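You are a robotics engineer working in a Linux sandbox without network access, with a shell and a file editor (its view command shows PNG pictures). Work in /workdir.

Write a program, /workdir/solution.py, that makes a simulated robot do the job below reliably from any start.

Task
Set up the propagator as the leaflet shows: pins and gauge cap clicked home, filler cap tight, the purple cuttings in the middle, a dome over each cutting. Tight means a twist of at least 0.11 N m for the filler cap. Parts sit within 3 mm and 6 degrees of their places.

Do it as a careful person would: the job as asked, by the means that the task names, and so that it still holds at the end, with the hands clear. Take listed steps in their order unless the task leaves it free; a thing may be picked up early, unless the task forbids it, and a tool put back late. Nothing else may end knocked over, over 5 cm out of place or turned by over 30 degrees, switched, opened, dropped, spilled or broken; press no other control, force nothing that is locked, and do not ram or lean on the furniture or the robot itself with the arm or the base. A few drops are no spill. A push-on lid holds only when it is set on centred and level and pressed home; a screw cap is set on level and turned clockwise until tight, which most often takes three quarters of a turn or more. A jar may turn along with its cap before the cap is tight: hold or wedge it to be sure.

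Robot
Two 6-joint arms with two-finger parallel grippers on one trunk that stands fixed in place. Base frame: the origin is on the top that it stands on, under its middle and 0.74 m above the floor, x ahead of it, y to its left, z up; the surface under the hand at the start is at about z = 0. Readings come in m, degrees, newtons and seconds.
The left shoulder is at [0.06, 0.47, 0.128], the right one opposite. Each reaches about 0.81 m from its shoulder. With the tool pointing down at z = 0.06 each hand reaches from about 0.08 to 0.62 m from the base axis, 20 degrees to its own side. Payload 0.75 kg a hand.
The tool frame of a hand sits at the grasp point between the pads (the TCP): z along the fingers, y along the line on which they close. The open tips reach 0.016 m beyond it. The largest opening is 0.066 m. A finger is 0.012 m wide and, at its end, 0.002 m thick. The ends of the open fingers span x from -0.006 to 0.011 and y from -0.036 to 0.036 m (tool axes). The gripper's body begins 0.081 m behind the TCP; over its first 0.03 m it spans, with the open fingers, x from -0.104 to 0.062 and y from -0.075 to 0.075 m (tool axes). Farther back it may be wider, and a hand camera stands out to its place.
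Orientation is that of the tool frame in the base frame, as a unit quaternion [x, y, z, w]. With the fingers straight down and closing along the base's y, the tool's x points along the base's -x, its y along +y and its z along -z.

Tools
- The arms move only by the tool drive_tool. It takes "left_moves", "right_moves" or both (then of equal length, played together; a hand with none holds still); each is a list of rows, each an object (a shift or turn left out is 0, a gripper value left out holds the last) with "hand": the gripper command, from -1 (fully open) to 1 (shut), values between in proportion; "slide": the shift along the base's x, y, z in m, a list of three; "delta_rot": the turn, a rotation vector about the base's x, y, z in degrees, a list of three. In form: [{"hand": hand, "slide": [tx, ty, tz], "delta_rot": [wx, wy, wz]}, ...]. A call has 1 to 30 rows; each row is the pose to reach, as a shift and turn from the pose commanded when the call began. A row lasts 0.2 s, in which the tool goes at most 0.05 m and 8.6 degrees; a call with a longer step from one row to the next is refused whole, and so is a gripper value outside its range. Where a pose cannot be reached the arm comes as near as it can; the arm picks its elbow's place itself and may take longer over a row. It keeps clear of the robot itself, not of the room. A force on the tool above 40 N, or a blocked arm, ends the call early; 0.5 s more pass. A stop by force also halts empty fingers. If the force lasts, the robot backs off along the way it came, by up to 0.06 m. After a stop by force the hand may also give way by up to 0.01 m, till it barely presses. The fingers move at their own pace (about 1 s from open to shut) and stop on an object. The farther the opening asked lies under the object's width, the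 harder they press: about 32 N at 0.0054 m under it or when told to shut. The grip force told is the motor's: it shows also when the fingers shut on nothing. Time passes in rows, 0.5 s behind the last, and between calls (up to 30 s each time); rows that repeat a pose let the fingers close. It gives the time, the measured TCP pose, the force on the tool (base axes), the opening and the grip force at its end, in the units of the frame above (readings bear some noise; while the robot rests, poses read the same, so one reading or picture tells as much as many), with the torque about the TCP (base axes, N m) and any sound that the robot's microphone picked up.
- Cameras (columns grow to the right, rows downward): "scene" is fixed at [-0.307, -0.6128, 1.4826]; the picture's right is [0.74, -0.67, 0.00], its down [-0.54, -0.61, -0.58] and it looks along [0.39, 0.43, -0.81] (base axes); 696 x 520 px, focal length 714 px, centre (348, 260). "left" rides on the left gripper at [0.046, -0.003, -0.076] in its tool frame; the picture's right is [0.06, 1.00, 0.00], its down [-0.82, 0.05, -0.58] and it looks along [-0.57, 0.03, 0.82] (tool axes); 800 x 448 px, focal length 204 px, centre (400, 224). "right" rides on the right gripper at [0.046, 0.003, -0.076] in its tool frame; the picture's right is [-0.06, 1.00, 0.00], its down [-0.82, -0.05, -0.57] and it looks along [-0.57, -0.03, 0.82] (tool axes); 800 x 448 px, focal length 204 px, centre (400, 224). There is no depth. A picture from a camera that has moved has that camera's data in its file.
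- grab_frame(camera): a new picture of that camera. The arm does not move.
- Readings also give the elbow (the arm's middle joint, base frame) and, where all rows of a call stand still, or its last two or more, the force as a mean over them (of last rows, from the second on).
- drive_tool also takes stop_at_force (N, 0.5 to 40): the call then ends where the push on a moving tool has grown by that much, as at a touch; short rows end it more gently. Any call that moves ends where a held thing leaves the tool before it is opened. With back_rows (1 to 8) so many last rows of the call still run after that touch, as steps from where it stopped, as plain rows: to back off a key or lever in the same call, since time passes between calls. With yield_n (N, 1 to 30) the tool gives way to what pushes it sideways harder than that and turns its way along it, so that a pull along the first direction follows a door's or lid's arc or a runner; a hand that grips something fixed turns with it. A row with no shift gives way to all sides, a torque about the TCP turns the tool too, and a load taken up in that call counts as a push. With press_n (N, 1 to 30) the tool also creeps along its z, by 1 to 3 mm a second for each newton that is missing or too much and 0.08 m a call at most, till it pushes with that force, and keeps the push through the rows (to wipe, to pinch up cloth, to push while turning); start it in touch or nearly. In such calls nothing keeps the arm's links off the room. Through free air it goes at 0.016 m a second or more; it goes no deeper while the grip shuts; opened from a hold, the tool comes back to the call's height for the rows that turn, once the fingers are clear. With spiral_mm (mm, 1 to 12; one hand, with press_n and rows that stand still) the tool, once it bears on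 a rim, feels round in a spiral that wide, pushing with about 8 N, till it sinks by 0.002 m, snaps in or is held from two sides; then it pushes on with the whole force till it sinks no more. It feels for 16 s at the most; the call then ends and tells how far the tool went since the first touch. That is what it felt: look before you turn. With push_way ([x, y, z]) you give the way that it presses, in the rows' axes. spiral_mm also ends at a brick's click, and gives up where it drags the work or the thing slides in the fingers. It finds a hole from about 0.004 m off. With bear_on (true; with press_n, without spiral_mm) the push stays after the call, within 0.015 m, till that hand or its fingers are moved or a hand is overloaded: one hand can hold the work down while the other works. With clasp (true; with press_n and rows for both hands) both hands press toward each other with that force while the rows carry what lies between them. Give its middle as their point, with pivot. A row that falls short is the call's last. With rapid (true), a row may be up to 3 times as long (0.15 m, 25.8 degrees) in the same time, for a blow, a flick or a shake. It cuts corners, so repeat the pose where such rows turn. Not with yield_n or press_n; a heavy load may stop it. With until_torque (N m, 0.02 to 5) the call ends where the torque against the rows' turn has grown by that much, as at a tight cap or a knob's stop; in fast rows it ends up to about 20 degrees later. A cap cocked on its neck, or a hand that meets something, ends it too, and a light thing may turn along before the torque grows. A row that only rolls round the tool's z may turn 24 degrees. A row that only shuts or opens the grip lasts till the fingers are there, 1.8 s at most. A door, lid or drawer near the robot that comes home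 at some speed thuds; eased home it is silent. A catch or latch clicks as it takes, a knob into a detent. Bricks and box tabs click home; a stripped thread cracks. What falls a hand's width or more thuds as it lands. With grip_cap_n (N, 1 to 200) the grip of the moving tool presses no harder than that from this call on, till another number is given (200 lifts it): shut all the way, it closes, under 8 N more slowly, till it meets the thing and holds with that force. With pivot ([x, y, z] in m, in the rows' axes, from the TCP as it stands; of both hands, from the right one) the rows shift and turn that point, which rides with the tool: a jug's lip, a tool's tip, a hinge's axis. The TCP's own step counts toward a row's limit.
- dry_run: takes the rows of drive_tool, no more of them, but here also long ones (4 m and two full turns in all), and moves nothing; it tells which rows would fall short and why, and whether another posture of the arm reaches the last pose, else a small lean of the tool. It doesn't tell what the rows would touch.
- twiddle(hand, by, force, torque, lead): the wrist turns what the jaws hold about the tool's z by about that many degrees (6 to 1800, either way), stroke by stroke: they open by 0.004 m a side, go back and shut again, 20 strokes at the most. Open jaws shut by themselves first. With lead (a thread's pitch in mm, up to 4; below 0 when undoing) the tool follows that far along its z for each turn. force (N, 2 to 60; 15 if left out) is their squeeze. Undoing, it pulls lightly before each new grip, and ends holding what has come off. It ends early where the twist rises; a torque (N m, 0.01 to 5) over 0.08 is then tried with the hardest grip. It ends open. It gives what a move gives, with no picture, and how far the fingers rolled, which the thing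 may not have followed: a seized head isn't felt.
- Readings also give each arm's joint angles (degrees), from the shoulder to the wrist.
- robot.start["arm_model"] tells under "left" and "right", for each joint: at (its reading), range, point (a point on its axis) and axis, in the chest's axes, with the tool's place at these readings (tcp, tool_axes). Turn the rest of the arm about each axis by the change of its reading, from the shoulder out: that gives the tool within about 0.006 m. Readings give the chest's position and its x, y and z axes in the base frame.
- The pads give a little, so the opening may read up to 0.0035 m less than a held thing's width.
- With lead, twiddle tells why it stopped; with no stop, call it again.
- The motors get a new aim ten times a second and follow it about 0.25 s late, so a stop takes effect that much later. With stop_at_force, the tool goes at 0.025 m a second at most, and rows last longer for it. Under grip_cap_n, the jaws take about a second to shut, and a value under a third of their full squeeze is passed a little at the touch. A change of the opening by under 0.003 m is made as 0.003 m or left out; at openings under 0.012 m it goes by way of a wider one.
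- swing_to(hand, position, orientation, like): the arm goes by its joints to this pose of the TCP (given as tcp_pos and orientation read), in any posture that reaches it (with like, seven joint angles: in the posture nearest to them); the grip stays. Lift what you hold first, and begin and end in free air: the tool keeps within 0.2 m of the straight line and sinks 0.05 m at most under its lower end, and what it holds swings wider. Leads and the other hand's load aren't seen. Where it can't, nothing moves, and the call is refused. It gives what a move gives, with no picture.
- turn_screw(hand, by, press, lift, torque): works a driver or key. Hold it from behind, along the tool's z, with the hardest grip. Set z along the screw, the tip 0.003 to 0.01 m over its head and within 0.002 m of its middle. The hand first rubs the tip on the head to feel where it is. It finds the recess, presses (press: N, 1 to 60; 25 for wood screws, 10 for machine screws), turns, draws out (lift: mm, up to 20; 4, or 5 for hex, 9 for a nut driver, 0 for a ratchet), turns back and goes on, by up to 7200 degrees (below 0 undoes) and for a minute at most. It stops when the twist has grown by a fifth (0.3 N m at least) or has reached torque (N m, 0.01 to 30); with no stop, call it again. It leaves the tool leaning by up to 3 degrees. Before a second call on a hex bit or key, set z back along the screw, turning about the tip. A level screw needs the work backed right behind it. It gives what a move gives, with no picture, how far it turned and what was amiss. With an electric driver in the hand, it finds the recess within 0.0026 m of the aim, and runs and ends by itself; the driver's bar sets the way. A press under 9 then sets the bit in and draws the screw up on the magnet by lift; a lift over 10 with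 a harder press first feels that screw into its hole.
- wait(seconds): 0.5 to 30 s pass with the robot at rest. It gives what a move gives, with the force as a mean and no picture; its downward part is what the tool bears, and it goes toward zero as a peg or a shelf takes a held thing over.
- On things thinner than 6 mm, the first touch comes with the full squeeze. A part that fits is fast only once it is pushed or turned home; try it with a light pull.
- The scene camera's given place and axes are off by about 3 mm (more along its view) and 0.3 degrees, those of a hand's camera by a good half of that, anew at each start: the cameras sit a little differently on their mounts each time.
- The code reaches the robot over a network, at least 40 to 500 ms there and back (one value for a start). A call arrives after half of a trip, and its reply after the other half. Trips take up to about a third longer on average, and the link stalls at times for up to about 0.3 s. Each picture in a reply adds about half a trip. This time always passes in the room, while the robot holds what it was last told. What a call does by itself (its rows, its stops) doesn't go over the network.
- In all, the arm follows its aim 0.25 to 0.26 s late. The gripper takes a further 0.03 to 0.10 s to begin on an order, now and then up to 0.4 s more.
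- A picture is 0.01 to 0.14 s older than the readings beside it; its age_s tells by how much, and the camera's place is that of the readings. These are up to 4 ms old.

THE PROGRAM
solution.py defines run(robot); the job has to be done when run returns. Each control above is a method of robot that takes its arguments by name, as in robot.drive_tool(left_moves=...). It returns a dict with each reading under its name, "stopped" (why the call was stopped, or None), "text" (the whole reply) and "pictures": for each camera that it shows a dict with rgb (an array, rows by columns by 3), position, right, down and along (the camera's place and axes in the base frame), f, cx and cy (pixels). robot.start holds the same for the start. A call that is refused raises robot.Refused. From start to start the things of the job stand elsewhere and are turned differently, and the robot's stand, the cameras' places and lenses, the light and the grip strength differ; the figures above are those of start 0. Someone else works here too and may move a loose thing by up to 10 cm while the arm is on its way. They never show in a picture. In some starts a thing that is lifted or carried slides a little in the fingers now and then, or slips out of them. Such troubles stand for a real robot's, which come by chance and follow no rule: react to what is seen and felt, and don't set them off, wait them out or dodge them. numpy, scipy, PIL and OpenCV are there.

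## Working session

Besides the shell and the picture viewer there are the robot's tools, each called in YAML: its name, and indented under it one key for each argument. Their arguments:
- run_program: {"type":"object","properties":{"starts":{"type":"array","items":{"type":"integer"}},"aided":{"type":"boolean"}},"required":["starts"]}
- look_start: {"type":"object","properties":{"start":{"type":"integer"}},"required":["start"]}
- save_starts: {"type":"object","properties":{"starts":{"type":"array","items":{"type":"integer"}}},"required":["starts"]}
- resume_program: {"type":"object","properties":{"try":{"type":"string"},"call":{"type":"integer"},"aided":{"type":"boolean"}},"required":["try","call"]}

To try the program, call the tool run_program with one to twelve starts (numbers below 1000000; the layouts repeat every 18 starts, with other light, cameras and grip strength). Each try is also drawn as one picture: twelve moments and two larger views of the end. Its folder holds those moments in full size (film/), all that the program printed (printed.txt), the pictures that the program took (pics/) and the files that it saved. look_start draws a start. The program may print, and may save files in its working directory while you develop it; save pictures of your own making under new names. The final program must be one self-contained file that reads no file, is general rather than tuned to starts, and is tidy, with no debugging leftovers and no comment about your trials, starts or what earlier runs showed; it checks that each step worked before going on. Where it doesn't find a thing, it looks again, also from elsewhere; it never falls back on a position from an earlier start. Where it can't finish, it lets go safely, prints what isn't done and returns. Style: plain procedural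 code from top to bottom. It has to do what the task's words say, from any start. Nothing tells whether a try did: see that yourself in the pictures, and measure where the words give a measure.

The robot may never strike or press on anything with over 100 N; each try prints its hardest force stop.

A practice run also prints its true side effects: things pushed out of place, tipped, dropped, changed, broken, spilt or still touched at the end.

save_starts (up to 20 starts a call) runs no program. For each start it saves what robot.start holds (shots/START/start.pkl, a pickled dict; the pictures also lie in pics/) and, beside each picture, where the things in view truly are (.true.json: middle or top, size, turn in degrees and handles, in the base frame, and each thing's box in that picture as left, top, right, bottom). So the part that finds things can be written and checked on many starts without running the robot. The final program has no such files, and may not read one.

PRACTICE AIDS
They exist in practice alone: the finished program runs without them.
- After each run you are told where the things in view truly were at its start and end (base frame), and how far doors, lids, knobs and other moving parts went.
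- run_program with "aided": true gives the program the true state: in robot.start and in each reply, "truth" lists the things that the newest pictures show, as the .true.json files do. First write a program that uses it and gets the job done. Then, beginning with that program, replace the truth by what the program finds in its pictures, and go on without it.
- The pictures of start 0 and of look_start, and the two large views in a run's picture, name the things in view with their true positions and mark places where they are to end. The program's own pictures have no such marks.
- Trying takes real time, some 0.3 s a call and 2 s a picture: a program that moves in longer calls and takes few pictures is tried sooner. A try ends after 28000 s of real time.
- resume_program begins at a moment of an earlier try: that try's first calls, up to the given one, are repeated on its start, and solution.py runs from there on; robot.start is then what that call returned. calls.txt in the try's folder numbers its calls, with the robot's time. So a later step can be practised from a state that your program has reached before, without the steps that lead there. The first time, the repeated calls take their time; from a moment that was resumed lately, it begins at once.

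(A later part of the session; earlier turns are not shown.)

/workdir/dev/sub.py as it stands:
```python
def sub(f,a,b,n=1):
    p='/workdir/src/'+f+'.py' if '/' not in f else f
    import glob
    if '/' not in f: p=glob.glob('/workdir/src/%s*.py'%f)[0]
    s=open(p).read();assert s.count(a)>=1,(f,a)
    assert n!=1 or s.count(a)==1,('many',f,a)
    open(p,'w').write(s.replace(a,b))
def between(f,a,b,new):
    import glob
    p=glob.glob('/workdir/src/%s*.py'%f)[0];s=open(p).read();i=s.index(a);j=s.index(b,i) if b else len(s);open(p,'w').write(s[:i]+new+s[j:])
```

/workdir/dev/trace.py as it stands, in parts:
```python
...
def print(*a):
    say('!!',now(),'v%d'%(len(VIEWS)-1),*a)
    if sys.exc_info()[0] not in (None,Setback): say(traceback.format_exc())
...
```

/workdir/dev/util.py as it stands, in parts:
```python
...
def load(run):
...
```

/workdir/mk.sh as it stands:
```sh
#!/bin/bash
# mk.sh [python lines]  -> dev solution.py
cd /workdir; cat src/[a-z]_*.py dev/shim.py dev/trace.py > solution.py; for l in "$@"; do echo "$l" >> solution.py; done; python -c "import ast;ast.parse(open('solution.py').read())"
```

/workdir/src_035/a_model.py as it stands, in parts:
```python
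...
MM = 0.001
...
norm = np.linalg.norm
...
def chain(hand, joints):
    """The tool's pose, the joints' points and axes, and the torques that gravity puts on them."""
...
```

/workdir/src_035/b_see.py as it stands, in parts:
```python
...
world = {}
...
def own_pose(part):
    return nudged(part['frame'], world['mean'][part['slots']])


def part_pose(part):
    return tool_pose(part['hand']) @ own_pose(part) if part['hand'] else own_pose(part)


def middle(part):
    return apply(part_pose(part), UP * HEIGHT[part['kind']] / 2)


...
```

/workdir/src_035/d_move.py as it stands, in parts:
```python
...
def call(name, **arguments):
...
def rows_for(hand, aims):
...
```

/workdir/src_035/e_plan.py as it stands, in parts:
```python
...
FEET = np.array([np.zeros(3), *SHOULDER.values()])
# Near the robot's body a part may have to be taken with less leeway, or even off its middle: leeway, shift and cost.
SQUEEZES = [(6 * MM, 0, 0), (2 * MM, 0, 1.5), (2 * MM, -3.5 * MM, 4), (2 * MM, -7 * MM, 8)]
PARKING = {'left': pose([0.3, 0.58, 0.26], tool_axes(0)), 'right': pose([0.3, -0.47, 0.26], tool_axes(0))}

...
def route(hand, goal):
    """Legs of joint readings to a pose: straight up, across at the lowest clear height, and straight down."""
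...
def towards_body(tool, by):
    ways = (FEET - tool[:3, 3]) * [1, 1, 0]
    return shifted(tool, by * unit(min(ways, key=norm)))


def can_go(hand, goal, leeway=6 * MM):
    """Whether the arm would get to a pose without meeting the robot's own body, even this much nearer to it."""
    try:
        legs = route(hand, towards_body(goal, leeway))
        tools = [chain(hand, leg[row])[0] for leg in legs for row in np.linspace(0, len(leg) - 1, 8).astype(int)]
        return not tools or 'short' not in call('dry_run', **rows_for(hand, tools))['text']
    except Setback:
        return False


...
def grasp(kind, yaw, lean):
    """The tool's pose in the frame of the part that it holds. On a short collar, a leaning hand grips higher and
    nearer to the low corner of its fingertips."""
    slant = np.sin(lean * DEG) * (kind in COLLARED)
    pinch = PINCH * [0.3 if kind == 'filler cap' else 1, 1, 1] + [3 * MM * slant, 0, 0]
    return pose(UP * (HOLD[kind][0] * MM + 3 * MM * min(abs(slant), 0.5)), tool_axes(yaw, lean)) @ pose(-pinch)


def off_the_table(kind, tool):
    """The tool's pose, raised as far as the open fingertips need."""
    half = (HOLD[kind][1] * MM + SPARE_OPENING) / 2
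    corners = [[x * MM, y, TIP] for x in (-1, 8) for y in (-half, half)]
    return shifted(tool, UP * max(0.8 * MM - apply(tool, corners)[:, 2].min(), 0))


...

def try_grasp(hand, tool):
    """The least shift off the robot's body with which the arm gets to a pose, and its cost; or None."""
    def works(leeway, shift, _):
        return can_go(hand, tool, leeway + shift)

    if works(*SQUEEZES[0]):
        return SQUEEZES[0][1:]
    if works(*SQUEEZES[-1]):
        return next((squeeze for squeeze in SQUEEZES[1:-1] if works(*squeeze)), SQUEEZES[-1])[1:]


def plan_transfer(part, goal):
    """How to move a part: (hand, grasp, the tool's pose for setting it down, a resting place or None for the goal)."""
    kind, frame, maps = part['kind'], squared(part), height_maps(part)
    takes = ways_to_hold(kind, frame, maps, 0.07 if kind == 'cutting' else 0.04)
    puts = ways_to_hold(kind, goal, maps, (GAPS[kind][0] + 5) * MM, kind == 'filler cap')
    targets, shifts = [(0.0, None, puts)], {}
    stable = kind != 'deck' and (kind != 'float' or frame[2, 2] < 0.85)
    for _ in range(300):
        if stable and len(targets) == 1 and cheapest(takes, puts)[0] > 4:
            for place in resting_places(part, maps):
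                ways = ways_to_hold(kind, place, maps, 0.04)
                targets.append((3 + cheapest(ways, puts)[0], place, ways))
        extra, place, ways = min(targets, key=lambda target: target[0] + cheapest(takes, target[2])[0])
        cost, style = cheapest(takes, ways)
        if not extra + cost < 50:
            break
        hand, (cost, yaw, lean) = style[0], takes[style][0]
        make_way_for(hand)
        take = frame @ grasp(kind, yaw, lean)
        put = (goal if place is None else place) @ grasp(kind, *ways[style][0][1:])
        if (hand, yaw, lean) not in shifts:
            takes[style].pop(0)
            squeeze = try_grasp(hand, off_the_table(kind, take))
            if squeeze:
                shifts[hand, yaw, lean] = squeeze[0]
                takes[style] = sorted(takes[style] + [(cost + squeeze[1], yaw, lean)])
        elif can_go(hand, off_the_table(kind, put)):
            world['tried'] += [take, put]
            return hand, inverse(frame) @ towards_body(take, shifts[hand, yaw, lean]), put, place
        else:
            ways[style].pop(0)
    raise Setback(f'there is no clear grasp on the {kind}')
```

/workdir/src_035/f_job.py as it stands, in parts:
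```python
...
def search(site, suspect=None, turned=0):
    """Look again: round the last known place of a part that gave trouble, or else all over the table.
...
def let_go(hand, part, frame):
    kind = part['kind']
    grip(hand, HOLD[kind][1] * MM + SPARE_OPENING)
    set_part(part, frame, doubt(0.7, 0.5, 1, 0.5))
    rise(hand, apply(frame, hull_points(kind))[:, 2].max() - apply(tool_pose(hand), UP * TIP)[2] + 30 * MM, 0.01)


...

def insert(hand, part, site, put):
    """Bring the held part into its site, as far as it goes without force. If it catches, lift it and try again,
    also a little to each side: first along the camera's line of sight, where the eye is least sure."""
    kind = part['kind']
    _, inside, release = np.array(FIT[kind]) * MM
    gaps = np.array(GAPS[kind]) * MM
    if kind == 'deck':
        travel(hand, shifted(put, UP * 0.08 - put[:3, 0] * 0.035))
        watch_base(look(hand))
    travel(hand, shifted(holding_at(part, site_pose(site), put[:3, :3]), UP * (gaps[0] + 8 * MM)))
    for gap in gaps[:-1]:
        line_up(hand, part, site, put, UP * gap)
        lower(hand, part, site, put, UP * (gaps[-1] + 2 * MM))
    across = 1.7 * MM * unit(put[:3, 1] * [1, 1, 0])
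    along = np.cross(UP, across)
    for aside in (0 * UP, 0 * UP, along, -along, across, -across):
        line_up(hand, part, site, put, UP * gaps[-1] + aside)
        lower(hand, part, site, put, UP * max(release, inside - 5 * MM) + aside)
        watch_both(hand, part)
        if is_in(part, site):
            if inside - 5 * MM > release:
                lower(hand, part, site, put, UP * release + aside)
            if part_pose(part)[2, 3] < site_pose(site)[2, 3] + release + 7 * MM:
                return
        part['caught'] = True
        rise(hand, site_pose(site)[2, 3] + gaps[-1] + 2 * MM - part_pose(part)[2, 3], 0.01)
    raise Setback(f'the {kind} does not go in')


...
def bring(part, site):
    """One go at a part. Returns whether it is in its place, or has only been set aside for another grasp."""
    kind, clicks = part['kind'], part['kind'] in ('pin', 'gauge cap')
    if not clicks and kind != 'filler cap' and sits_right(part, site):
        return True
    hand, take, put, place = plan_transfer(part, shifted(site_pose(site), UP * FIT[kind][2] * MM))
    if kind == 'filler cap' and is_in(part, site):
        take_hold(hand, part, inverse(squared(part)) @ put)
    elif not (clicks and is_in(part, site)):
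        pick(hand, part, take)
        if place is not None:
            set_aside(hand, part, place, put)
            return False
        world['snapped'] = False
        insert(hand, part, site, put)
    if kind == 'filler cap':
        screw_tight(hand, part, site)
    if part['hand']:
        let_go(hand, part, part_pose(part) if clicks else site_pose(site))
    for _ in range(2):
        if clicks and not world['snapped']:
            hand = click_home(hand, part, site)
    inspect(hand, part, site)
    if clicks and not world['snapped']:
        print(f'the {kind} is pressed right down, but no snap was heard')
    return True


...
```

View /workdir/runs/036_start46/film.png

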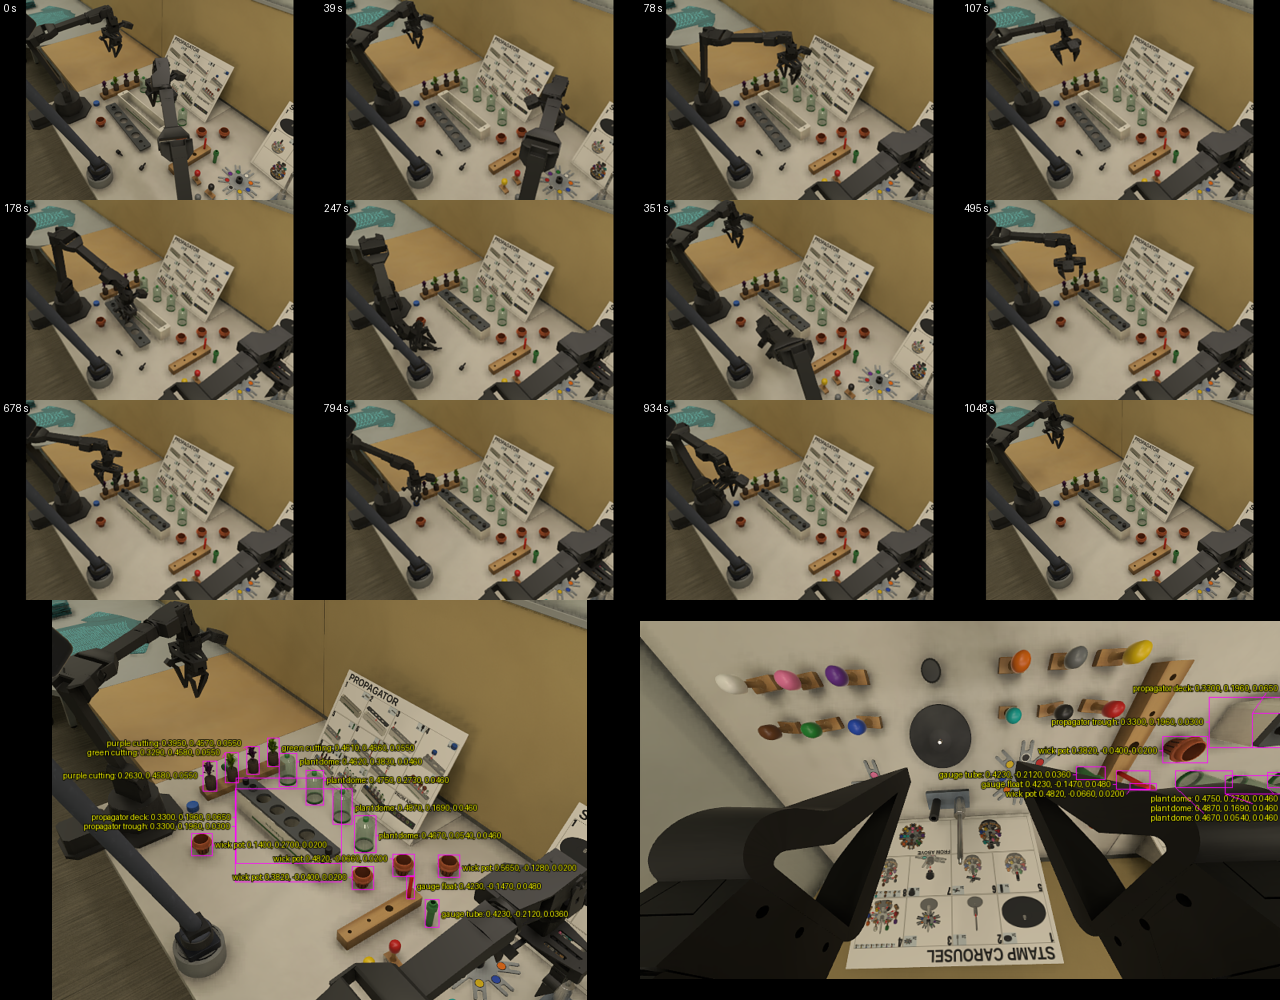

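```bash
cd /workdir; ./mk.sh 'STOP=4' && echo ok
```

```text
ok
```

run_program:
  starts: [46]

```text
start 46: the program ran to its end; ended at 632 s after 440 calls; force stops 0; side effects: none; picture: runs/037_start46/film.png
truly, at the start (base frame, m): propagator trough middle [0.33, 0.196, 0.03], turned -86.0 degrees; propagator deck middle [0.235, 0.192, 0.013], turned -92.0 degrees; wick pot middle [0.14, 0.27, 0.02], turned 93.0 degrees; green cutting middle [0.329, 0.458, 0.055], turned 89.0 degrees; plant dome middle [0.462, 0.383, 0.046], turned 178.0 degrees; wick pot middle [0.565, -0.128, 0.02], turned 95.0 degrees; purple cutting middle [0.263, 0.458, 0.055], turned 169.0 degrees; plant dome middle [0.475, 0.273, 0.046], turned -85.0 degrees; wick pot middle [0.382, -0.04, 0.02], turned -102.0 degrees; purple cutting middle [0.395, 0.457, 0.055], turned -111.0 degrees; plant dome middle [0.487, 0.169, 0.046], turned -74.0 degrees; wick pot middle [0.482, -0.066, 0.02], turned -139.0 degrees; green cutting middle [0.461, 0.456, 0.055], turned -31.0 degrees; plant dome middle [0.467, 0.054, 0.046], turned 112.0 degrees; gauge tube middle [0.423, -0.212, 0.036], turned 144.0 degrees; gauge float middle [0.423, -0.147, 0.048], turned 89.0 degrees
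truly, at the end (base frame, m): propagator trough middle [0.33, 0.197, 0.03], turned -87.0 degrees; propagator deck middle [0.33, 0.197, 0.065], turned -87.0 degrees; wick pot middle [0.14, 0.27, 0.02], turned 93.0 degrees; green cutting middle [0.329, 0.458, 0.055], turned 89.0 degrees; plant dome middle [0.462, 0.383, 0.046], turned 178.0 degrees; wick pot middle [0.565, -0.128, 0.02], turned 95.0 degrees; purple cutting middle [0.263, 0.458, 0.055], turned 169.0 degrees; plant dome middle [0.475, 0.273, 0.046], turned -85.0 degrees; wick pot middle [0.382, -0.04, 0.02], turned -102.0 degrees; purple cutting middle [0.395, 0.457, 0.055], turned -111.0 degrees; plant dome middle [0.487, 0.169, 0.046], turned -74.0 degrees; wick pot middle [0.482, -0.066, 0.02], turned -139.0 degrees; green cutting middle [0.461, 0.456, 0.055], turned -31.0 degrees; plant dome middle [0.467, 0.054, 0.046], turned 112.0 degrees; gauge tube middle [0.423, -0.212, 0.036], turned 144.0 degrees; gauge float middle [0.423, -0.147, 0.048], turned 89.0 degrees
ALL DONE
```

```bash
cd /workdir; grep -n "INSTALL" runs/037_start46/out.txt; n=$(grep -n "INSTALL ('filler" runs/037_start46/out.txt | cut -d: -f1); tail -n +$n runs/037_start46/out.txt | grep -v "^CHECK\|^cpu" | awk '/dry_run\]/{c++; if(c>4) next} {print}' | cut -c1-330 | head -50; grep -o "filler cap@[^;]*" runs/037_start46/out.txt | head -1
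```

```text
6:== INSTALL ('deck', 0, 52)
13:== INSTALL ('pin', -166, -6.2)
26:== INSTALL ('pin', 166, -6.2)
47:== INSTALL ('filler cap', -134, 15.5)
== INSTALL ('filler cap', -134, 15.5)
   [277 dry_run] left hand would fall short: row 16 (row 16: the arm would meet the robot's body; short by 0.016 m and 0.0 degrees; no clear posture reaches the last pose from here; it does with the tool turned by [-8.0, 13.0, 0.0] degrees about the base axes)
   [280 dry_run] left hand would fall short: row 13, 14, 15, 16 (row 13: the arm would meet the robot's body; short by 0.005 m and 0.0 degrees; no clear posture reaches the last pose from here; it does with the tool turned by [-8.0, 29.0, 0.0] degrees about the base axes)
   [281 dry_run] left hand would fall short: row 16 (row 16: the arm would meet the robot's body; short by 0.017 m and 0.0 degrees; no clear posture reaches the last pose from here; it does with the tool turned by [-4.0, 14.0, 0.0] degrees about the base axes)
PLAN 282 v61 filler cap@[188 427   8] left take yaw-15 tilt0 put yaw-41 tilt0 
   [288 drive_tool] left hand out of reach, approached as far as the arm can: row 2 (row 2: the arm would meet the robot's body; short by 0.004 m and 0.0 degrees)
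!! 289 v61 the left arm did not get through; trying again
SEARCH 291 v62 ('filler cap', -134, 15.5) {}
  after search ['filler cap@[188 426   8]'] []
   [305 dry_run] left hand would fall short: row 16 (row 16: the arm would meet the robot's body; short by 0.015 m and 0.0 degrees; no clear posture reaches the last pose from here; it does with the tool turned by [-8.0, 13.0, 0.0] degrees about the base axes)
PLAN 310 v66 filler cap@[188 426   8] left take yaw-15 tilt0 put yaw-41 tilt0 
  shut 30.5 33.0
  v69 see deck [] UNSEEN [0. 0. 0.] [0. 0. 0.]
  lined 343 v71 [ 0.27 -0.08 16.12]
  lower [0. 0. 3.] off [0.75 0.18 5.07]
  push 347 5 [-0.5, 0.5, 12.6] [-0.3  -0.63  0.96] yaw-41 tilt1
  shut 30.2 33.3
  push 361 5 [4.2, -1.2, 12.2] [-0.27 -0.43  0.78] yaw-41 tilt1
  shut 30.2 33.3
  push 375 5 [-1.1, -0.8, 13.1] [ 0.18 -0.74  0.88] yaw-41 tilt1
  shut 30.2 33.3
  push 389 5 [-0.2, 0.6, 11.4] [-0.17 -0.04  0.87] yaw-41 tilt1
  shut 30.0 32.8
  push 403 5 [-2.7, 1.4, 10.6] [ 0.02 -0.63  0.82] yaw-41 tilt1
  shut 30.0 32.9
  push 417 5 [-1.7, 0.0, 15.3] [-0.56  0.05  0.87] yaw-41 tilt1
  shut 30.0 33.0
  push 431 5 [3.0, -2.1, 15.7] [-0.01 -0.24  0.8 ] yaw-40 tilt1
!! 432 v72 the filler cap is tight: 0.49 N m after 550 degrees
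  screwed 55 0.06 [0.09, 0.09, 0.09, 0.16, 0.23, 0.49]
  MISFIT 437 v73 filler cap [ 0.15 -0.55  0.88] 
filler cap@[188 427   8] q1.00
```

```bash
cd /workdir; awk '{print $1,$2,$4}' runs/036_start46/calls.txt | awk 'NR>330{ if($3!=p){printf "%s%s(%s)", (n?"x" n " ":""), $3, $1; n=0} n++; p=$3}' | cut -c1-2500
```

```text
grab_frame(331)x1 drive_tool(332)x1 wait(333)x1 grab_frame(334)x1 drive_tool(335)x1 wait(336)x1 grab_frame(337)x1 dry_run(338)x10 drive_tool(348)x2 wait(350)x1 grab_frame(351)x1 drive_tool(352)x3 swing_to(355)x1 drive_tool(356)x4 wait(360)x1 grab_frame(361)x1 drive_tool(362)x1 wait(363)x1 grab_frame(364)x1 drive_tool(365)x1 wait(366)x1 grab_frame(367)x1 drive_tool(368)x1 wait(369)x1 grab_frame(370)x1 dry_run(371)x14 drive_tool(385)x2 wait(387)x1 grab_frame(388)x1 drive_tool(389)x2 swing_to(391)x1 drive_tool(392)x4 wait(396)x1 grab_frame(397)x1 drive_tool(398)x1 wait(399)x1 grab_frame(400)x1 drive_tool(401)x1 wait(402)x1 grab_frame(403)x1 drive_tool(404)x1 wait(405)x1 grab_frame(406)x1 dry_run(407)x16 drive_tool(423)x2 wait(425)x1 grab_frame(426)x1 drive_tool(427)x3 swing_to(430)x1 drive_tool(431)x4 wait(435)x1 grab_frame(436)x1 drive_tool(437)x1 wait(438)x1 grab_frame(439)x1 drive_tool(440)x1 wait(441)x1 grab_frame(442)x1 drive_tool(443)x1 wait(444)x1 grab_frame(445)x1 dry_run(446)x16 drive_tool(462)x2 wait(464)x1 grab_frame(465)x1 drive_tool(466)x2 swing_to(468)x1 drive_tool(469)x4 wait(473)x1 grab_frame(474)x1 drive_tool(475)x1 wait(476)x1 grab_frame(477)x1 drive_tool(478)x1 wait(479)x1 grab_frame(480)x1 drive_tool(481)x1 wait(482)x1 grab_frame(483)x1 dry_run(484)x26 drive_tool(510)x2 wait(512)x1 grab_frame(513)x1 drive_tool(514)x2 swing_to(516)x1 drive_tool(517)x4 wait(521)x1 grab_frame(522)x1 drive_tool(523)x1 wait(524)x1 grab_frame(525)x1 drive_tool(526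)x1 wait(527)x1 grab_frame(528)x1 drive_tool(529)x1 wait(530)x1 grab_frame(531)x1 dry_run(532)x26 drive_tool(558)x2 wait(560)x1 grab_frame(561)x1 drive_tool(562)x3 swing_to(565)x1 drive_tool(566)x4 wait(570)x1 grab_frame(571)x1 drive_tool(572)x1 wait(573)x1 grab_frame(574)x1 drive_tool(575)x1 wait(576)x1 grab_frame(577)x1 drive_tool(578)x1 wait(579)x1 grab_frame(580)x1 dry_run(581)x32 drive_tool(613)x2 wait(615)x1 grab_frame(616)x1 drive_tool(617)x2 swing_to(619)x1 drive_tool(620)x4 wait(624)x1 grab_frame(625)x1 drive_tool(626)x1 wait(627)x1 grab_frame(628)x1 drive_tool(629)x1 wait(630)x1 grab_frame(631)x1 drive_tool(632)x1 wait(633)x1 grab_frame(634)x1 dry_run(635)x30 drive_tool(665)x2 wait(667)x1 grab_frame(668)x1 drive_tool(669)x2 swing_to(671)x1 drive_tool(672)x4 wait(676)x1 grab_frame(677)x1 drive_tool(678)x1 wait(679)x1 grab_frame(680)x1 drive_tool(681)x1 wait(682)x1 grab_frame(683)x1 drive_tool(684)x1 wait(685)x1 grab_frame(686)x1 dry_run(687)x34 drive_tool(721)x2 wait(723)x1 grab_frame(724)x1 dr
```

```bash
cd /workdir/dev; cat > t46.py <<'E'
import pickle,glob,numpy as np
np.set_printoptions(suppress=True,linewidth=200,precision=1)
D=pickle.load(open(glob.glob('/workdir/runs/037_start46/dev.pkl')[0],'rb'))
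L=D['log']
for i in list(range(276,291))+list(range(303,322)):
    n,kw,r=L[i]
    s=''
    if 'left_moves' in kw and 'slide' in kw['left_moves'][-1]:
        s='rows %d last %s %s'%(len(kw['left_moves']),np.array(kw['left_moves'][-1]['slide'])*1e3,np.array(kw['left_moves'][-1]['delta_rot']))
        if len(kw['left_moves'])<5: s+=' all '+' '.join(str(np.array(x['slide'])*1e3) for x in kw['left_moves'])
    if n=='swing_to': s=str(np.array(kw['position'])*1e3)
    p=np.array(r.get('left_tcp_pos',[0,0,0]))*1e3
    print(i,n,s,'| at',p,'r=%.1f'%np.hypot(p[0]-60,p[1]-470),'SHORT' if 'short' in r['text'] else '')
E
python t46.py | cut -c1-220
```

```text
276 drive_tool  | at [300.  585.3 266.3] r=266.3 
277 dry_run rows 16 last [-113.  -154.8 -246. ] [ -1.2   0.8 -16.5] | at [0. 0. 0.] r=473.8 SHORT
278 dry_run rows 16 last [-102.6 -158.5 -246. ] [ -1.3   0.8 -16.6] | at [0. 0. 0.] r=473.8 
279 dry_run rows 16 last [-109.2 -156.2 -246. ] [ -1.2   0.8 -16.6] | at [0. 0. 0.] r=473.8 
280 dry_run rows 16 last [-113.1 -155.1 -246. ] [ -0.9   1.2 -31.5] | at [0. 0. 0.] r=473.8 SHORT
281 dry_run rows 16 last [-102.7 -158.8 -246. ] [ -0.9   1.2 -31.6] | at [0. 0. 0.] r=473.8 SHORT
282 dry_run rows 16 last [  19.  -252.3 -176.1] [ -0.5   1.5 -42.6] | at [0. 0. 0.] r=473.8 
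283 drive_tool  | at [300.1 585.3 266.3] r=266.3 
284 drive_tool rows 17 last [-106.1 -157.  -222.3] [ -1.1   0.7 -16.2] | at [194.3 427.1  48.1] r=141.0 
285 wait  | at [194.1 427.2  47.9] r=140.8 
286 grab_frame  | at [0. 0. 0.] r=473.8 
287 drive_tool rows 2 last [-1.3  0.9 -8.5] [-0.2  0.2  0. ] all [-1.3  0.9 -8.5] [-1.3  0.9 -8.5] | at [192.9 427.4  40.2] r=139.6 
288 drive_tool rows 6 last [ -0.3   0.9 -14. ] [ 0.1 -0.1 -0.3] | at [192.9 428.   33.8] r=139.4 SHORT
289 swing_to [195.4 427.2  35.8] | at [192.9 428.2  33.6] r=139.3 
290 drive_tool  | at [193.1 428.4  33.7] r=139.4 
303 wait  | at [276.6 378.8 168. ] r=235.0 
304 grab_frame  | at [0. 0. 0.] r=473.8 
305 dry_run rows 16 last [ -93.5   54.5 -149. ] [ -2.5  -1.1 104.2] | at [0. 0. 0.] r=473.8 SHORT
306 dry_run rows 16 last [ -83.1   50.8 -149.1] [ -2.5  -1.1 104.2] | at [0. 0. 0.] r=473.8 
307 dry_run rows 16 last [ -89.7   53.2 -149.1] [ -2.5  -1.1 104.2] | at [0. 0. 0.] r=473.8 
308 dry_run rows 16 last [ -93.6   54.3 -149. ] [-2.1 -0.8 89.2] | at [0. 0. 0.] r=473.8 SHORT
309 dry_run rows 16 last [ -83.2   50.5 -149.1] [-2.1 -0.8 89.2] | at [0. 0. 0.] r=473.8 SHORT
310 dry_run rows 16 last [ 38.5 -42.9 -79. ] [-1.9 -0.8 78.2] | at [0. 0. 0.] r=473.8 
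311 drive_tool  | at [277.8 378.2 168.4] r=236.4 
312 drive_tool rows 24 last [ -86.2   52.9 -125. ] [ -2.6  -1.5 104.5] | at [193.2 428.3  48.6] r=139.6 
313 wait  | at [192.9 428.4  48.3] r=139.3 
314 grab_frame  | at [0. 0. 0.] r=473.8 
315 drive_tool rows 2 last [-1.2 -0.6 -8.6] [-0.3  0.2 -0.1] all [-1.2 -0.6 -8.6] [-1.2 -0.6 -8.6] | at [193.7 427.9  40.3] r=140.2 
316 drive_tool rows 6 last [ -0.8   0.1 -14.1] [-0.1  0.1 -0.1] | at [194.  427.8  26.5] r=140.5 
317 wait  | at [193.8 427.9  26.2] r=140.3 
318 grab_frame  | at [0. 0. 0.] r=473.8 
319 drive_tool  | at [193.5 428.1  26. ] r=139.9 
320 drive_tool rows 2 last [ 0.   0.  -2.6] [ 0.2 -0.1 -0.1] all [ 0.   0.  -2.6] [ 0.   0.  -2.6] | at [194.1 428.   25.1] r=140.5 
321 drive_tool rows 2 last [-0.8  0.1 -0.8] [ 0.1  0.1 -0. ] all [-0.8  0.1 -0.8] [-0.8  0.1 -0.8] | at [193.9 428.1  24.9] r=140.3 
```

```bash
cd /workdir/dev; cat > p7.py <<'E'
from sub import *
sub('e_',"SQUEEZES = [(6 * MM, 0, 0), (2 * MM, 0, 1.5), (2 * MM, -3.5 * MM, 4), (2 * MM, -7 * MM, 8)]",
"SQUEEZES = [(12 * MM, 0, 0), (7 * MM, 0, 1.5), (2 * MM, 0, 6), (2 * MM, -3.5 * MM, 9), (2 * MM, -7 * MM, 12)]")
sub('e_',"""        legs = route(hand, towards_body(goal, leeway))
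        tools = [chain(hand, leg[row])[0] for leg in legs for row in np.linspace(0, len(leg) - 1, 8).astype(int)]
        return not tools or 'short' not in call('dry_run', **rows_for(hand, tools))['text']
""","""        way = [joints for leg in route(hand, towards_body(goal, leeway)) for joints in leg]
        tools = [chain(hand, joints)[0] for joints in way[:-12:len(way) // 18 + 1] + way[-12:]]
        return not tools or 'short' not in call('dry_run', **rows_for(hand, tools))['text']
""")
sub('e_',"""    targets, shifts = [(0.0, None, puts)], {}
""","""    targets, shifts, wariness = [(0.0, None, puts)], {}, min(1 + len(world['tried']) / 2, 3)
""")
sub('e_',"[(cost + squeeze[1], yaw, lean)]","[(cost + wariness * squeeze[1], yaw, lean)]")
sub('e_',"for _ in range(300):","for _ in range(400):")
E
python p7.py; cd ..; python - <<'E'
for n in range(0,200):
    w=list(range(n)); assert len(w[:-12:len(w)//18+1]+w[-12:])<=30,n
print('rows ok')
E
grep CHECK runs/037_start46/out.txt | tail -2; ./mk.sh "RESUME=('037_start46',274)" STOP=4; grep "CHECKPOINT ('filler" runs/037_start46/out.txt
```

```text
rows ok
CHECKPOINT ('filler cap', -134, 15.5) 275
CHECKPOINT end 440
CHECKPOINT ('filler cap', -134, 15.5) 275
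```

```bash
cd /workdir; ./mk.sh "RESUME=('037_start46',275)" STOP=4; echo ok
```

```text
ok
```

resume_program:
  try: "037_start46"
  call: 275

```text
start 46: the program ran to its end; ended at 630 s after 190 calls; force stops 0; side effects: none; picture: runs/038_start46/film.png
truly, at the start (base frame, m): propagator trough middle [0.33, 0.196, 0.03], turned -86.0 degrees; propagator deck middle [0.235, 0.192, 0.013], turned -92.0 degrees; wick pot middle [0.14, 0.27, 0.02], turned 93.0 degrees; green cutting middle [0.329, 0.458, 0.055], turned 89.0 degrees; plant dome middle [0.462, 0.383, 0.046], turned 178.0 degrees; wick pot middle [0.565, -0.128, 0.02], turned 95.0 degrees; purple cutting middle [0.263, 0.458, 0.055], turned 169.0 degrees; plant dome middle [0.475, 0.273, 0.046], turned -85.0 degrees; wick pot middle [0.382, -0.04, 0.02], turned -102.0 degrees; purple cutting middle [0.395, 0.457, 0.055], turned -111.0 degrees; plant dome middle [0.487, 0.169, 0.046], turned -74.0 degrees; wick pot middle [0.482, -0.066, 0.02], turned -139.0 degrees; green cutting middle [0.461, 0.456, 0.055], turned -31.0 degrees; plant dome middle [0.467, 0.054, 0.046], turned 112.0 degrees; gauge tube middle [0.423, -0.212, 0.036], turned 144.0 degrees; gauge float middle [0.423, -0.147, 0.048], turned 89.0 degrees
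truly, at the end (base frame, m): propagator trough middle [0.329, 0.196, 0.03], turned -86.0 degrees; propagator deck middle [0.329, 0.197, 0.065], turned -86.0 degrees; wick pot middle [0.14, 0.27, 0.02], turned 93.0 degrees; green cutting middle [0.329, 0.458, 0.055], turned 89.0 degrees; plant dome middle [0.462, 0.383, 0.046], turned 178.0 degrees; wick pot middle [0.565, -0.128, 0.02], turned 95.0 degrees; purple cutting middle [0.263, 0.458, 0.055], turned 169.0 degrees; plant dome middle [0.475, 0.273, 0.046], turned -85.0 degrees; wick pot middle [0.382, -0.04, 0.02], turned -102.0 degrees; purple cutting middle [0.395, 0.457, 0.055], turned -111.0 degrees; plant dome middle [0.487, 0.169, 0.046], turned -74.0 degrees; wick pot middle [0.482, -0.066, 0.02], turned -139.0 degrees; green cutting middle [0.461, 0.456, 0.055], turned -31.0 degrees; plant dome middle [0.467, 0.054, 0.046], turned 112.0 degrees; gauge tube middle [0.423, -0.212, 0.036], turned 144.0 degrees; gauge float middle [0.423, -0.147, 0.048], turned 89.0 degrees
ALL DONE
```

```bash
cd /workdir; grep -v "dry_run\]\|^CHECK\|^cpu\|push\|  shut 30\.[0-2] 3" runs/038_start46/out.txt | cut -c1-170; grep -c "dry_run\]" runs/038_start46/out.txt
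```

```text
== INSTALL ('filler cap', -134, 15.5)
PLAN 290 v0 filler cap@[188 427   8] left take yaw-15 tilt0 put yaw-41 tilt0 
   [296 drive_tool] left hand out of reach, approached as far as the arm can: row 4 (row 4: the arm would meet the robot's body; short by 0.004 m and 0.0 degrees)
!! 297 v0 the left arm did not get through; trying again
SEARCH 299 v1 ('filler cap', -134, 15.5) {}
  after search ['filler cap@[187 426   8]'] []
PLAN 347 v5 filler cap@[187 426   8] left take yaw-15 tilt0 put yaw-41 tilt0 
  shut 30.5 33.1
  v8 see deck [] UNSEEN [0. 0. 0.] [0. 0. 0.]
  lined 373 v9 [-0.1   0.29 17.16]
  lower [0. 0. 3.] off [ 0.62 -0.18  4.8 ]
  shut 30.5 33.1
  shut 30.5 33.6
!! 457 v10 the filler cap is tight: 0.28 N m after 540 degrees
  screwed 54 0.04 [0.08, 0.09, 0.03, 0.21, 0.22, 0.28]
  v11 see filler cap [0.95]  [-1.6 -0.  -0.7] [ 0.5 -1.4  0. ]
  MISFIT 462 v11 filler cap [ 0.32 -0.73  1.48] 
42
```

```bash
cd /workdir/dev; cat > t46.py <<'E'
import pickle,glob,numpy as np,re
np.set_printoptions(suppress=True,linewidth=200,precision=1)
D=pickle.load(open(glob.glob('/workdir/runs/038_start46/dev.pkl')[0],'rb'))
L=D['log']
for i in list(range(1,24))+list(range(38,74)):
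    n,kw,r=L[i]
    s=''
    if 'left_moves' in kw and 'slide' in kw['left_moves'][-1]:
        s='rows %d last %s %s'%(len(kw['left_moves']),np.array(kw['left_moves'][-1]['slide'])*1e3,np.array(kw['left_moves'][-1]['delta_rot']))
        if i==21: s+=' all '+' '.join(str(np.array(x['slide'])*1e3) for x in kw['left_moves'])
    if n=='swing_to': s=str(np.array(kw['position'])*1e3)
    p=np.array(r.get('left_tcp_pos',[0,0,0]))*1e3
    m=re.search(r'row [0-9, ]+\(.*?short by [0-9.]+',r['text'])
    print(i+275,n[:5],s,'| at %s'%p if p.any() else '',m.group(0).replace("the arm would meet the robot's body",'') if m else '')
E
python t46.py | cut -c1-200
```

```text
276 wait  | at [300.1 585.4 266.2] 
277 drive  | at [300.  585.4 266.3] 
278 dry_r rows 23 last [-118.6 -152.8 -245.9] [ -1.2   0.8 -16.5]  row 21, 22, 23 (row 21: ; short by 0.006
279 dry_r rows 23 last [-102.6 -158.5 -246. ] [ -1.3   0.8 -16.6]  
280 dry_r rows 23 last [-113.9 -154.5 -246. ] [ -1.2   0.8 -16.5]  row 22, 23 (row 22: ; short by 0.007
281 dry_r rows 23 last [-109.2 -156.2 -246. ] [ -1.2   0.8 -16.6]  
282 dry_r rows 23 last [-118.7 -153.  -245.9] [ -0.9   1.2 -31.5]  row 16, 17, 18, 19, 20, 21, 22, 23 (row 16: ; short by 0.011
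283 dry_r rows 23 last [-102.7 -158.8 -246. ] [ -0.9   1.2 -31.6]  row 22, 23 (row 22: ; short by 0.007
284 dry_r rows 23 last [-118.6 -152.5 -245.9] [-1.6  0.3 -1.5]  row 17, 18, 19, 20, 21, 22, 23 (row 17: ; short by 0.005
285 dry_r rows 23 last [-102.5 -158.2 -246. ] [-1.6  0.3 -1.6]  row 22, 23 (row 22: ; short by 0.009
286 dry_r rows 21 last [-118.6 -152.2 -245.9] [-1.9 -0.2 13.4]  row 13, 14, 15, 16, 17, 18, 19, 20, 21 (row 13: ; short by 0.003
287 dry_r rows 21 last [-102.6 -157.9 -246. ] [-1.9 -0.2 13.4]  row 17, 18, 19, 20, 21 (row 17: ; short by 0.004
288 dry_r rows 24 last [-118.8 -152.  -245.9] [-2.2 -0.7 28.4]  row 16, 17, 18, 19, 20, 21, 22, 23, 24 (row 16: ; short by 0.003
289 dry_r rows 24 last [-102.7 -157.6 -246. ] [-2.2 -0.6 28.4]  row 18, 19, 20, 21, 22, 23, 24 (row 18: ; short by 0.011
290 dry_r rows 21 last [  19.  -252.3 -176.1] [ -0.5   1.5 -42.6]  
291 drive  | at [300.  585.4 266.3] 
292 drive rows 17 last [-106.1 -157.  -222.3] [ -1.1   0.7 -16.2] | at [193.8 426.7  48. ] 
293 wait  | at [193.6 426.8  47.7] 
294 grab_   
295 drive rows 2 last [-1.   1.  -8.3] [-0.1  0.2 -0. ] | at [192.4 428.2  39.5] 
296 drive rows 6 last [ -0.3  -0.1 -13.7] [-0.1  0.1 -0.1] all [ 0.1 -0.2 -4.5] [-0.1 -0.1 -9.1] [ -0.2  -0.1 -11.7] [ -0.2  -0.1 -13.2] [ -0.3  -0.1 -13.7] [ -0.3  -0.1 -13.7] | at [193.6 427.5  30.5
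297 swing [196.1 426.6  32.6] | at [193.6 427.8  30.4] 
298 drive  | at [193.8 427.8  30.5] 
313 dry_r rows 24 last [ -99.7   56.5 -149.3] [ -2.5  -1.1 104.4]  row 22, 23, 24 (row 22: ; short by 0.011
314 dry_r rows 24 last [ -83.6   50.7 -149.3] [ -2.5  -1.1 104.3]  
315 dry_r rows 24 last [ -95.    54.8 -149.3] [ -2.5  -1.1 104.4]  row 23, 24 (row 23: ; short by 0.008
316 dry_r rows 24 last [ -90.3   53.1 -149.3] [ -2.5  -1.1 104.4]  
317 dry_r rows 25 last [ -99.8   56.2 -149.3] [-2.1 -0.8 89.4]  row 18, 19, 20, 21, 22, 23, 24, 25 (row 18: ; short by 0.012
318 dry_r rows 25 last [ -83.8   50.4 -149.3] [-2.1 -0.8 89.4]  row 24, 25 (row 24: ; short by 0.01
319 dry_r rows 27 last [ -99.7   57.  -149.3] [ -3.3  -1.7 134.4]  row 19, 20, 21, 22, 23, 24, 25, 26, 27 (row 19: ; short by 0.005
320 dry_r rows 27 last [ -83.6   51.3 -149.3] [ -3.3  -1.7 134.3]  row 24, 25, 26, 27 (row 24: ; short by 0.012
321 dry_r rows 25 last [ -99.8   57.3 -149.3] [ -3.7  -2.1 149.4]  row 17, 18, 19, 20, 21, 22, 23, 24, 25 (row 17: ; short by 0.005
322 dry_r rows 25 last [ -83.8   51.6 -149.3] [ -3.7  -2.  149.3]  row 19, 20, 21, 22, 23, 24, 25 (row 19: ; short by 0.011
323 dry_r rows 25 last [ -99.7   56.8 -149.3] [ -2.9  -1.4 119.4]  row 19, 20, 21, 22, 23, 24, 25 (row 19: ; short by 0.005
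324 dry_r rows 25 last [ -83.6   51.  -149.3] [ -2.9  -1.4 119.3]  row 24, 25 (row 24: ; short by 0.01
325 dry_r rows 23 last [ -96.9   48.5 -151.4] [28.7 -4.6 43.7]  row 15, 16, 17, 18, 19, 20, 21, 22, 23 (row 15: ; short by 0.004
326 dry_r rows 23 last [ -81.1   42.4 -151.4] [28.7 -4.6 43.7]  row 16, 17, 18, 19, 20, 21, 22, 23 (row 16: ; short by 0.009
327 dry_r rows 28 last [ -97.4   50.3 -150.3] [-14.9 -63.3 212.6]  row 20, 21, 22, 23, 24, 25, 26, 27, 28 (row 20: ; short by 0.005
328 dry_r rows 28 last [ -81.6   44.4 -150.2] [-14.9 -63.4 212.5]  row 21, 22, 23, 24, 25, 26, 27, 28 (row 21: ; short by 0.009
329 dry_r rows 24 last [ -96.2   46.7 -153.3] [40.7 -6.4 42.9]  row 17, 18, 19, 20, 21, 22, 23, 24 (row 17: ; short by 0.012
330 dry_r rows 23 last [ -80.4   40.5 -153.3] [40.7 -6.4 42.9]  row 16, 17, 18, 19, 20, 21, 22, 23 (row 16: ; short by 0.009
331 dry_r rows 28 last [ -98.2   46.5 -151.6] [-26.2 -74.4 191.1]  row 20, 21, 22, 23, 24, 25, 26, 27, 28 (row 20: ; short by 0.005
332 dry_r rows 28 last [ -82.4   40.3 -151.5] [-26.2 -74.5 191.1]  row 20, 21, 22, 23, 24, 25, 26, 27, 28 (row 20: ; short by 0.004
333 dry_r rows 28 last [ -96.6   48.1 -151.8] [-18.  -85.2 202.7]  row 20, 21, 22, 23, 24, 25, 26, 27, 28 (row 20: ; short by 0.006
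334 dry_r rows 28 last [ -80.8   42.1 -151.7] [-18.  -85.3 202.7]  row 21, 22, 23, 24, 25, 26, 27, 28 (row 21: ; short by 0.009
335 dry_r rows 27 last [-100.    57.5 -149.3] [ -4.2  -2.4 164.4]  row 19, 20, 21, 22, 23, 24, 25, 26, 27 (row 19: ; short by 0.005
336 dry_r rows 27 last [ -83.9   51.8 -149.3] [ -4.2  -2.4 164.3]  row 19, 20, 21, 22, 23, 24, 25, 26, 27 (row 19: ; short by 0.004
337 dry_r rows 18 last [-101.5   56.1 -149.2] [  0.7   1.  -15.5]  row 10, 11, 12, 13, 14, 15, 16, 17, 18 (row 10: ; short by 0.006
338 dry_r rows 17 last [ -85.5   50.1 -149.3] [  0.6   1.  -15.6]  row 10, 11, 12, 13, 14, 15, 16, 17 (row 10: ; short by 0.012
339 dry_r rows 22 last [-101.8   56.8 -149.2] [  1.8   1.6 -60.5]  row 17, 18, 19, 20, 21, 22 (row 17: ; short by 0.011
340 dry_r rows 22 last [ -85.8   51.  -149.3] [  1.8   1.6 -60.6]  row 20, 21, 22 (row 20: ; short by 0.004
341 dry_r rows 21 last [ -98.3   51.7 -149.7] [13.8 -2.3 44.3]  row 13, 14, 15, 16, 17, 18, 19, 20, 21 (row 13: ; short by 0.003
342 dry_r rows 21 last [ -82.4   45.7 -149.8] [13.8 -2.3 44.3]  row 14, 15, 16, 17, 18, 19, 20, 21 (row 14: ; short by 0.011
343 dry_r rows 28 last [ -98.9   53.6 -149.1] [-10.7 -34.1 220.8]  row 20, 21, 22, 23, 24, 25, 26, 27, 28 (row 20: ; short by 0.004
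344 dry_r rows 27 last [ -82.9   47.9 -149.2] [-10.6 -34.2 220.8]  row 20, 21, 22, 23, 24, 25, 26, 27 (row 20: ; short by 0.011
345 dry_r rows 22 last [ -98.5   47.2 -151.1] [27.6 -8.2 29. ]  row 15, 16, 17, 18, 19, 20, 21, 22 (row 15: ; short by 0.012
346 dry_r rows 22 last [ -82.7   41.  -151.1] [27.7 -8.2 29. ]  row 15, 16, 17, 18, 19, 20, 21, 22 (row 15: ; short by 0.012
347 dry_r rows 23 last [ 38.1 -42.9 -79.3] [-1.9 -0.7 78.4]  
348 drive  | at [278.3 377.9 169.2] 
```

```bash
cd /workdir/dev; cat > p8.py <<'E'
from sub import *
between('e_',"# Near the robot's body a part may have","PARKING =",
"""# Near the robot's body, leeway is gained by gripping a part off its middle: each shift (mm) with its cost.
SHIFTS = [(0, 0), (3.5, 2.5), (7, 7)]
""")
between('e_',"def try_grasp","def plan_transfer",'''def try_grasp(hand, tool):
    """What it costs that a grasp is near the robot's body, and the best shift away from it; or None if it is too near.
    Leeway counts for more once other grasps have been tried in vain."""
    if can_go(hand, tool, 12 * MM):
        return 0, 0
    if can_go(hand, tool, -5 * MM):
        leeway = next((leeway for leeway in (7, 4, 2, -1.5) if can_go(hand, tool, leeway * MM)), -5)
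        wariness = min(1 + len(world['tried']) / 2, 3)
        return min((cost + wariness * np.interp(leeway + shift, (1, 2, 7, 12), (50, 6, 1.5, 0)), shift * MM)
                   for shift, cost in SHIFTS)


''')
sub('e_',"""    targets, shifts, wariness = [(0.0, None, puts)], {}, min(1 + len(world['tried']) / 2, 3)
""","""    targets, shifts = [(0.0, None, puts)], {}
""")
sub('e_',"""            squeeze = try_grasp(hand, off_the_table(kind, take))
            if squeeze:
                shifts[hand, yaw, lean] = squeeze[0]
                takes[style] = sorted(takes[style] + [(cost + wariness * squeeze[1], yaw, lean)])
""","""            verdict = try_grasp(hand, off_the_table(kind, take))
            if verdict:
                surcharge, shifts[hand, yaw, lean] = verdict
                takes[style] = sorted(takes[style] + [(cost + surcharge, yaw, lean)])
""")
sub('e_',"towards_body(take, shifts[hand, yaw, lean])","towards_body(take, -shifts[hand, yaw, lean])")
sub('f_',"""        insert(hand, part, site, put)
    if kind == 'filler cap':
""","""        insert(hand, part, site, put)
        if kind == 'filler cap' and norm(own_pose(part)[:2, 3]) > 3 * MM:
            let_go(hand, part, part_pose(part))
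            return False
    if kind == 'filler cap':
""")
sub('f_','''Returns whether it is in its place, or has only been set aside for another grasp."""''',
'''Returns whether it is in its place, or has only been set down for another grasp.
    The filler cap needs that on its neck if it is held off its middle."""''')
E
python p8.py; cd ..; sed -n '/^FEET/,/^PARKING/p' src/e_plan.py; sed -n '/^def try_grasp/,/^def plan_transfer/p' src/e_plan.py; ./mk.sh "RESUME=('037_start46',275)" STOP=4
```

```text
FEET = np.array([np.zeros(3), *SHOULDER.values()])
# Near the robot's body, leeway is gained by gripping a part off its middle: each shift (mm) with its cost.
SHIFTS = [(0, 0), (3.5, 2.5), (7, 7)]
PARKING = {'left': pose([0.3, 0.58, 0.26], tool_axes(0)), 'right': pose([0.3, -0.47, 0.26], tool_axes(0))}
def try_grasp(hand, tool):
    """What it costs that a grasp is near the robot's body, and the best shift away from it; or None if it is too near.
    Leeway counts for more once other grasps have been tried in vain."""
    if can_go(hand, tool, 12 * MM):
        return 0, 0
    if can_go(hand, tool, -5 * MM):
        leeway = next((leeway for leeway in (7, 4, 2, -1.5) if can_go(hand, tool, leeway * MM)), -5)
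        wariness = min(1 + len(world['tried']) / 2, 3)
        return min((cost + wariness * np.interp(leeway + shift, (1, 2, 7, 12), (50, 6, 1.5, 0)), shift * MM)
                   for shift, cost in SHIFTS)


def plan_transfer(part, goal):
```

resume_program:
  try: "037_start46"
  call: 275

```text
start 46: the program ran to its end; ended at 609 s after 154 calls; force stops 0; side effects: none; picture: runs/039_start46/film.png
truly, at the start (base frame, m): propagator trough middle [0.33, 0.196, 0.03], turned -86.0 degrees; propagator deck middle [0.235, 0.192, 0.013], turned -92.0 degrees; wick pot middle [0.14, 0.27, 0.02], turned 93.0 degrees; green cutting middle [0.329, 0.458, 0.055], turned 89.0 degrees; plant dome middle [0.462, 0.383, 0.046], turned 178.0 degrees; wick pot middle [0.565, -0.128, 0.02], turned 95.0 degrees; purple cutting middle [0.263, 0.458, 0.055], turned 169.0 degrees; plant dome middle [0.475, 0.273, 0.046], turned -85.0 degrees; wick pot middle [0.382, -0.04, 0.02], turned -102.0 degrees; purple cutting middle [0.395, 0.457, 0.055], turned -111.0 degrees; plant dome middle [0.487, 0.169, 0.046], turned -74.0 degrees; wick pot middle [0.482, -0.066, 0.02], turned -139.0 degrees; green cutting middle [0.461, 0.456, 0.055], turned -31.0 degrees; plant dome middle [0.467, 0.054, 0.046], turned 112.0 degrees; gauge tube middle [0.423, -0.212, 0.036], turned 144.0 degrees; gauge float middle [0.423, -0.147, 0.048], turned 89.0 degrees
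truly, at the end (base frame, m): propagator trough middle [0.33, 0.196, 0.03], turned -87.0 degrees; propagator deck middle [0.33, 0.196, 0.065], turned -87.0 degrees; wick pot middle [0.14, 0.27, 0.02], turned 93.0 degrees; green cutting middle [0.329, 0.458, 0.055], turned 89.0 degrees; plant dome middle [0.462, 0.383, 0.046], turned 178.0 degrees; wick pot middle [0.565, -0.128, 0.02], turned 95.0 degrees; purple cutting middle [0.263, 0.458, 0.055], turned 169.0 degrees; plant dome middle [0.475, 0.273, 0.046], turned -85.0 degrees; wick pot middle [0.382, -0.04, 0.02], turned -102.0 degrees; purple cutting middle [0.395, 0.457, 0.055], turned -111.0 degrees; plant dome middle [0.487, 0.169, 0.046], turned -74.0 degrees; wick pot middle [0.482, -0.066, 0.02], turned -139.0 degrees; green cutting middle [0.461, 0.456, 0.055], turned -31.0 degrees; plant dome middle [0.467, 0.054, 0.046], turned 112.0 degrees; gauge tube middle [0.423, -0.212, 0.036], turned 144.0 degrees; gauge float middle [0.423, -0.147, 0.048], turned 89.0 degrees
ALL DONE
```

```bash
cd /workdir; grep -v "dry_run\]\|^CHECK\|^cpu" runs/039_start46/out.txt | cut -c1-170; grep -c "dry_run\]" runs/039_start46/out.txt
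```

```text
== INSTALL ('filler cap', -134, 15.5)
PLAN 291 v0 filler cap@[188 427   8] left take yaw-15 tilt0 put yaw-41 tilt0 
  shut 30.5 33.2
  lined 314 v4 [ 0.04 -0.1  15.69]
  lower [0. 0. 3.] off [ 0.5  -0.22  4.77]
PLAN 321 v6 filler cap@[319 329  81] left take yaw-75 tilt0 put yaw-41 tilt0 
  shut 30.5 32.5
  push 333 5 [9.6, -6.3, 4.1] [-0.03 -0.14  1.01] yaw-41 tilt0
  shut 30.0 33.1
  push 348 5 [0.3, -0.7, 12.5] [-0.1  -0.    0.77] yaw-41 tilt0
  shut 30.5 33.4
  push 362 5 [0.1, 0.5, 10.3] [ 0.39 -0.27  0.85] yaw-41 tilt0
  shut 30.0 32.8
  push 376 5 [3.2, -0.6, 11.3] [ 0.49 -0.29  0.93] yaw-41 tilt0
  shut 30.5 33.3
  push 390 5 [-4.8, 3.4, 10.4] [0.21 0.23 0.83] yaw-41 tilt0
  shut 30.0 33.3
  push 405 5 [-2.9, 1.4, 10.8] [0.09 0.06 0.8 ] yaw-41 tilt0
  shut 30.5 32.9
  push 419 5 [4.7, -1.9, 13.8] [ 1.27 -0.7   0.81] yaw-41 tilt0
!! 421 v7 the filler cap is tight: 0.46 N m after 560 degrees
  screwed 56 0.06 [0.07, 0.11, 0.17, 0.21, 0.3, 0.46]
  MISFIT 426 v8 filler cap [ 0.11 -0.45  1.2 ] 
11
```

```bash
cd /workdir; ./mk.sh "RESUME=('032_start39',823)" STOP=14; echo ok
```

```text
ok
```

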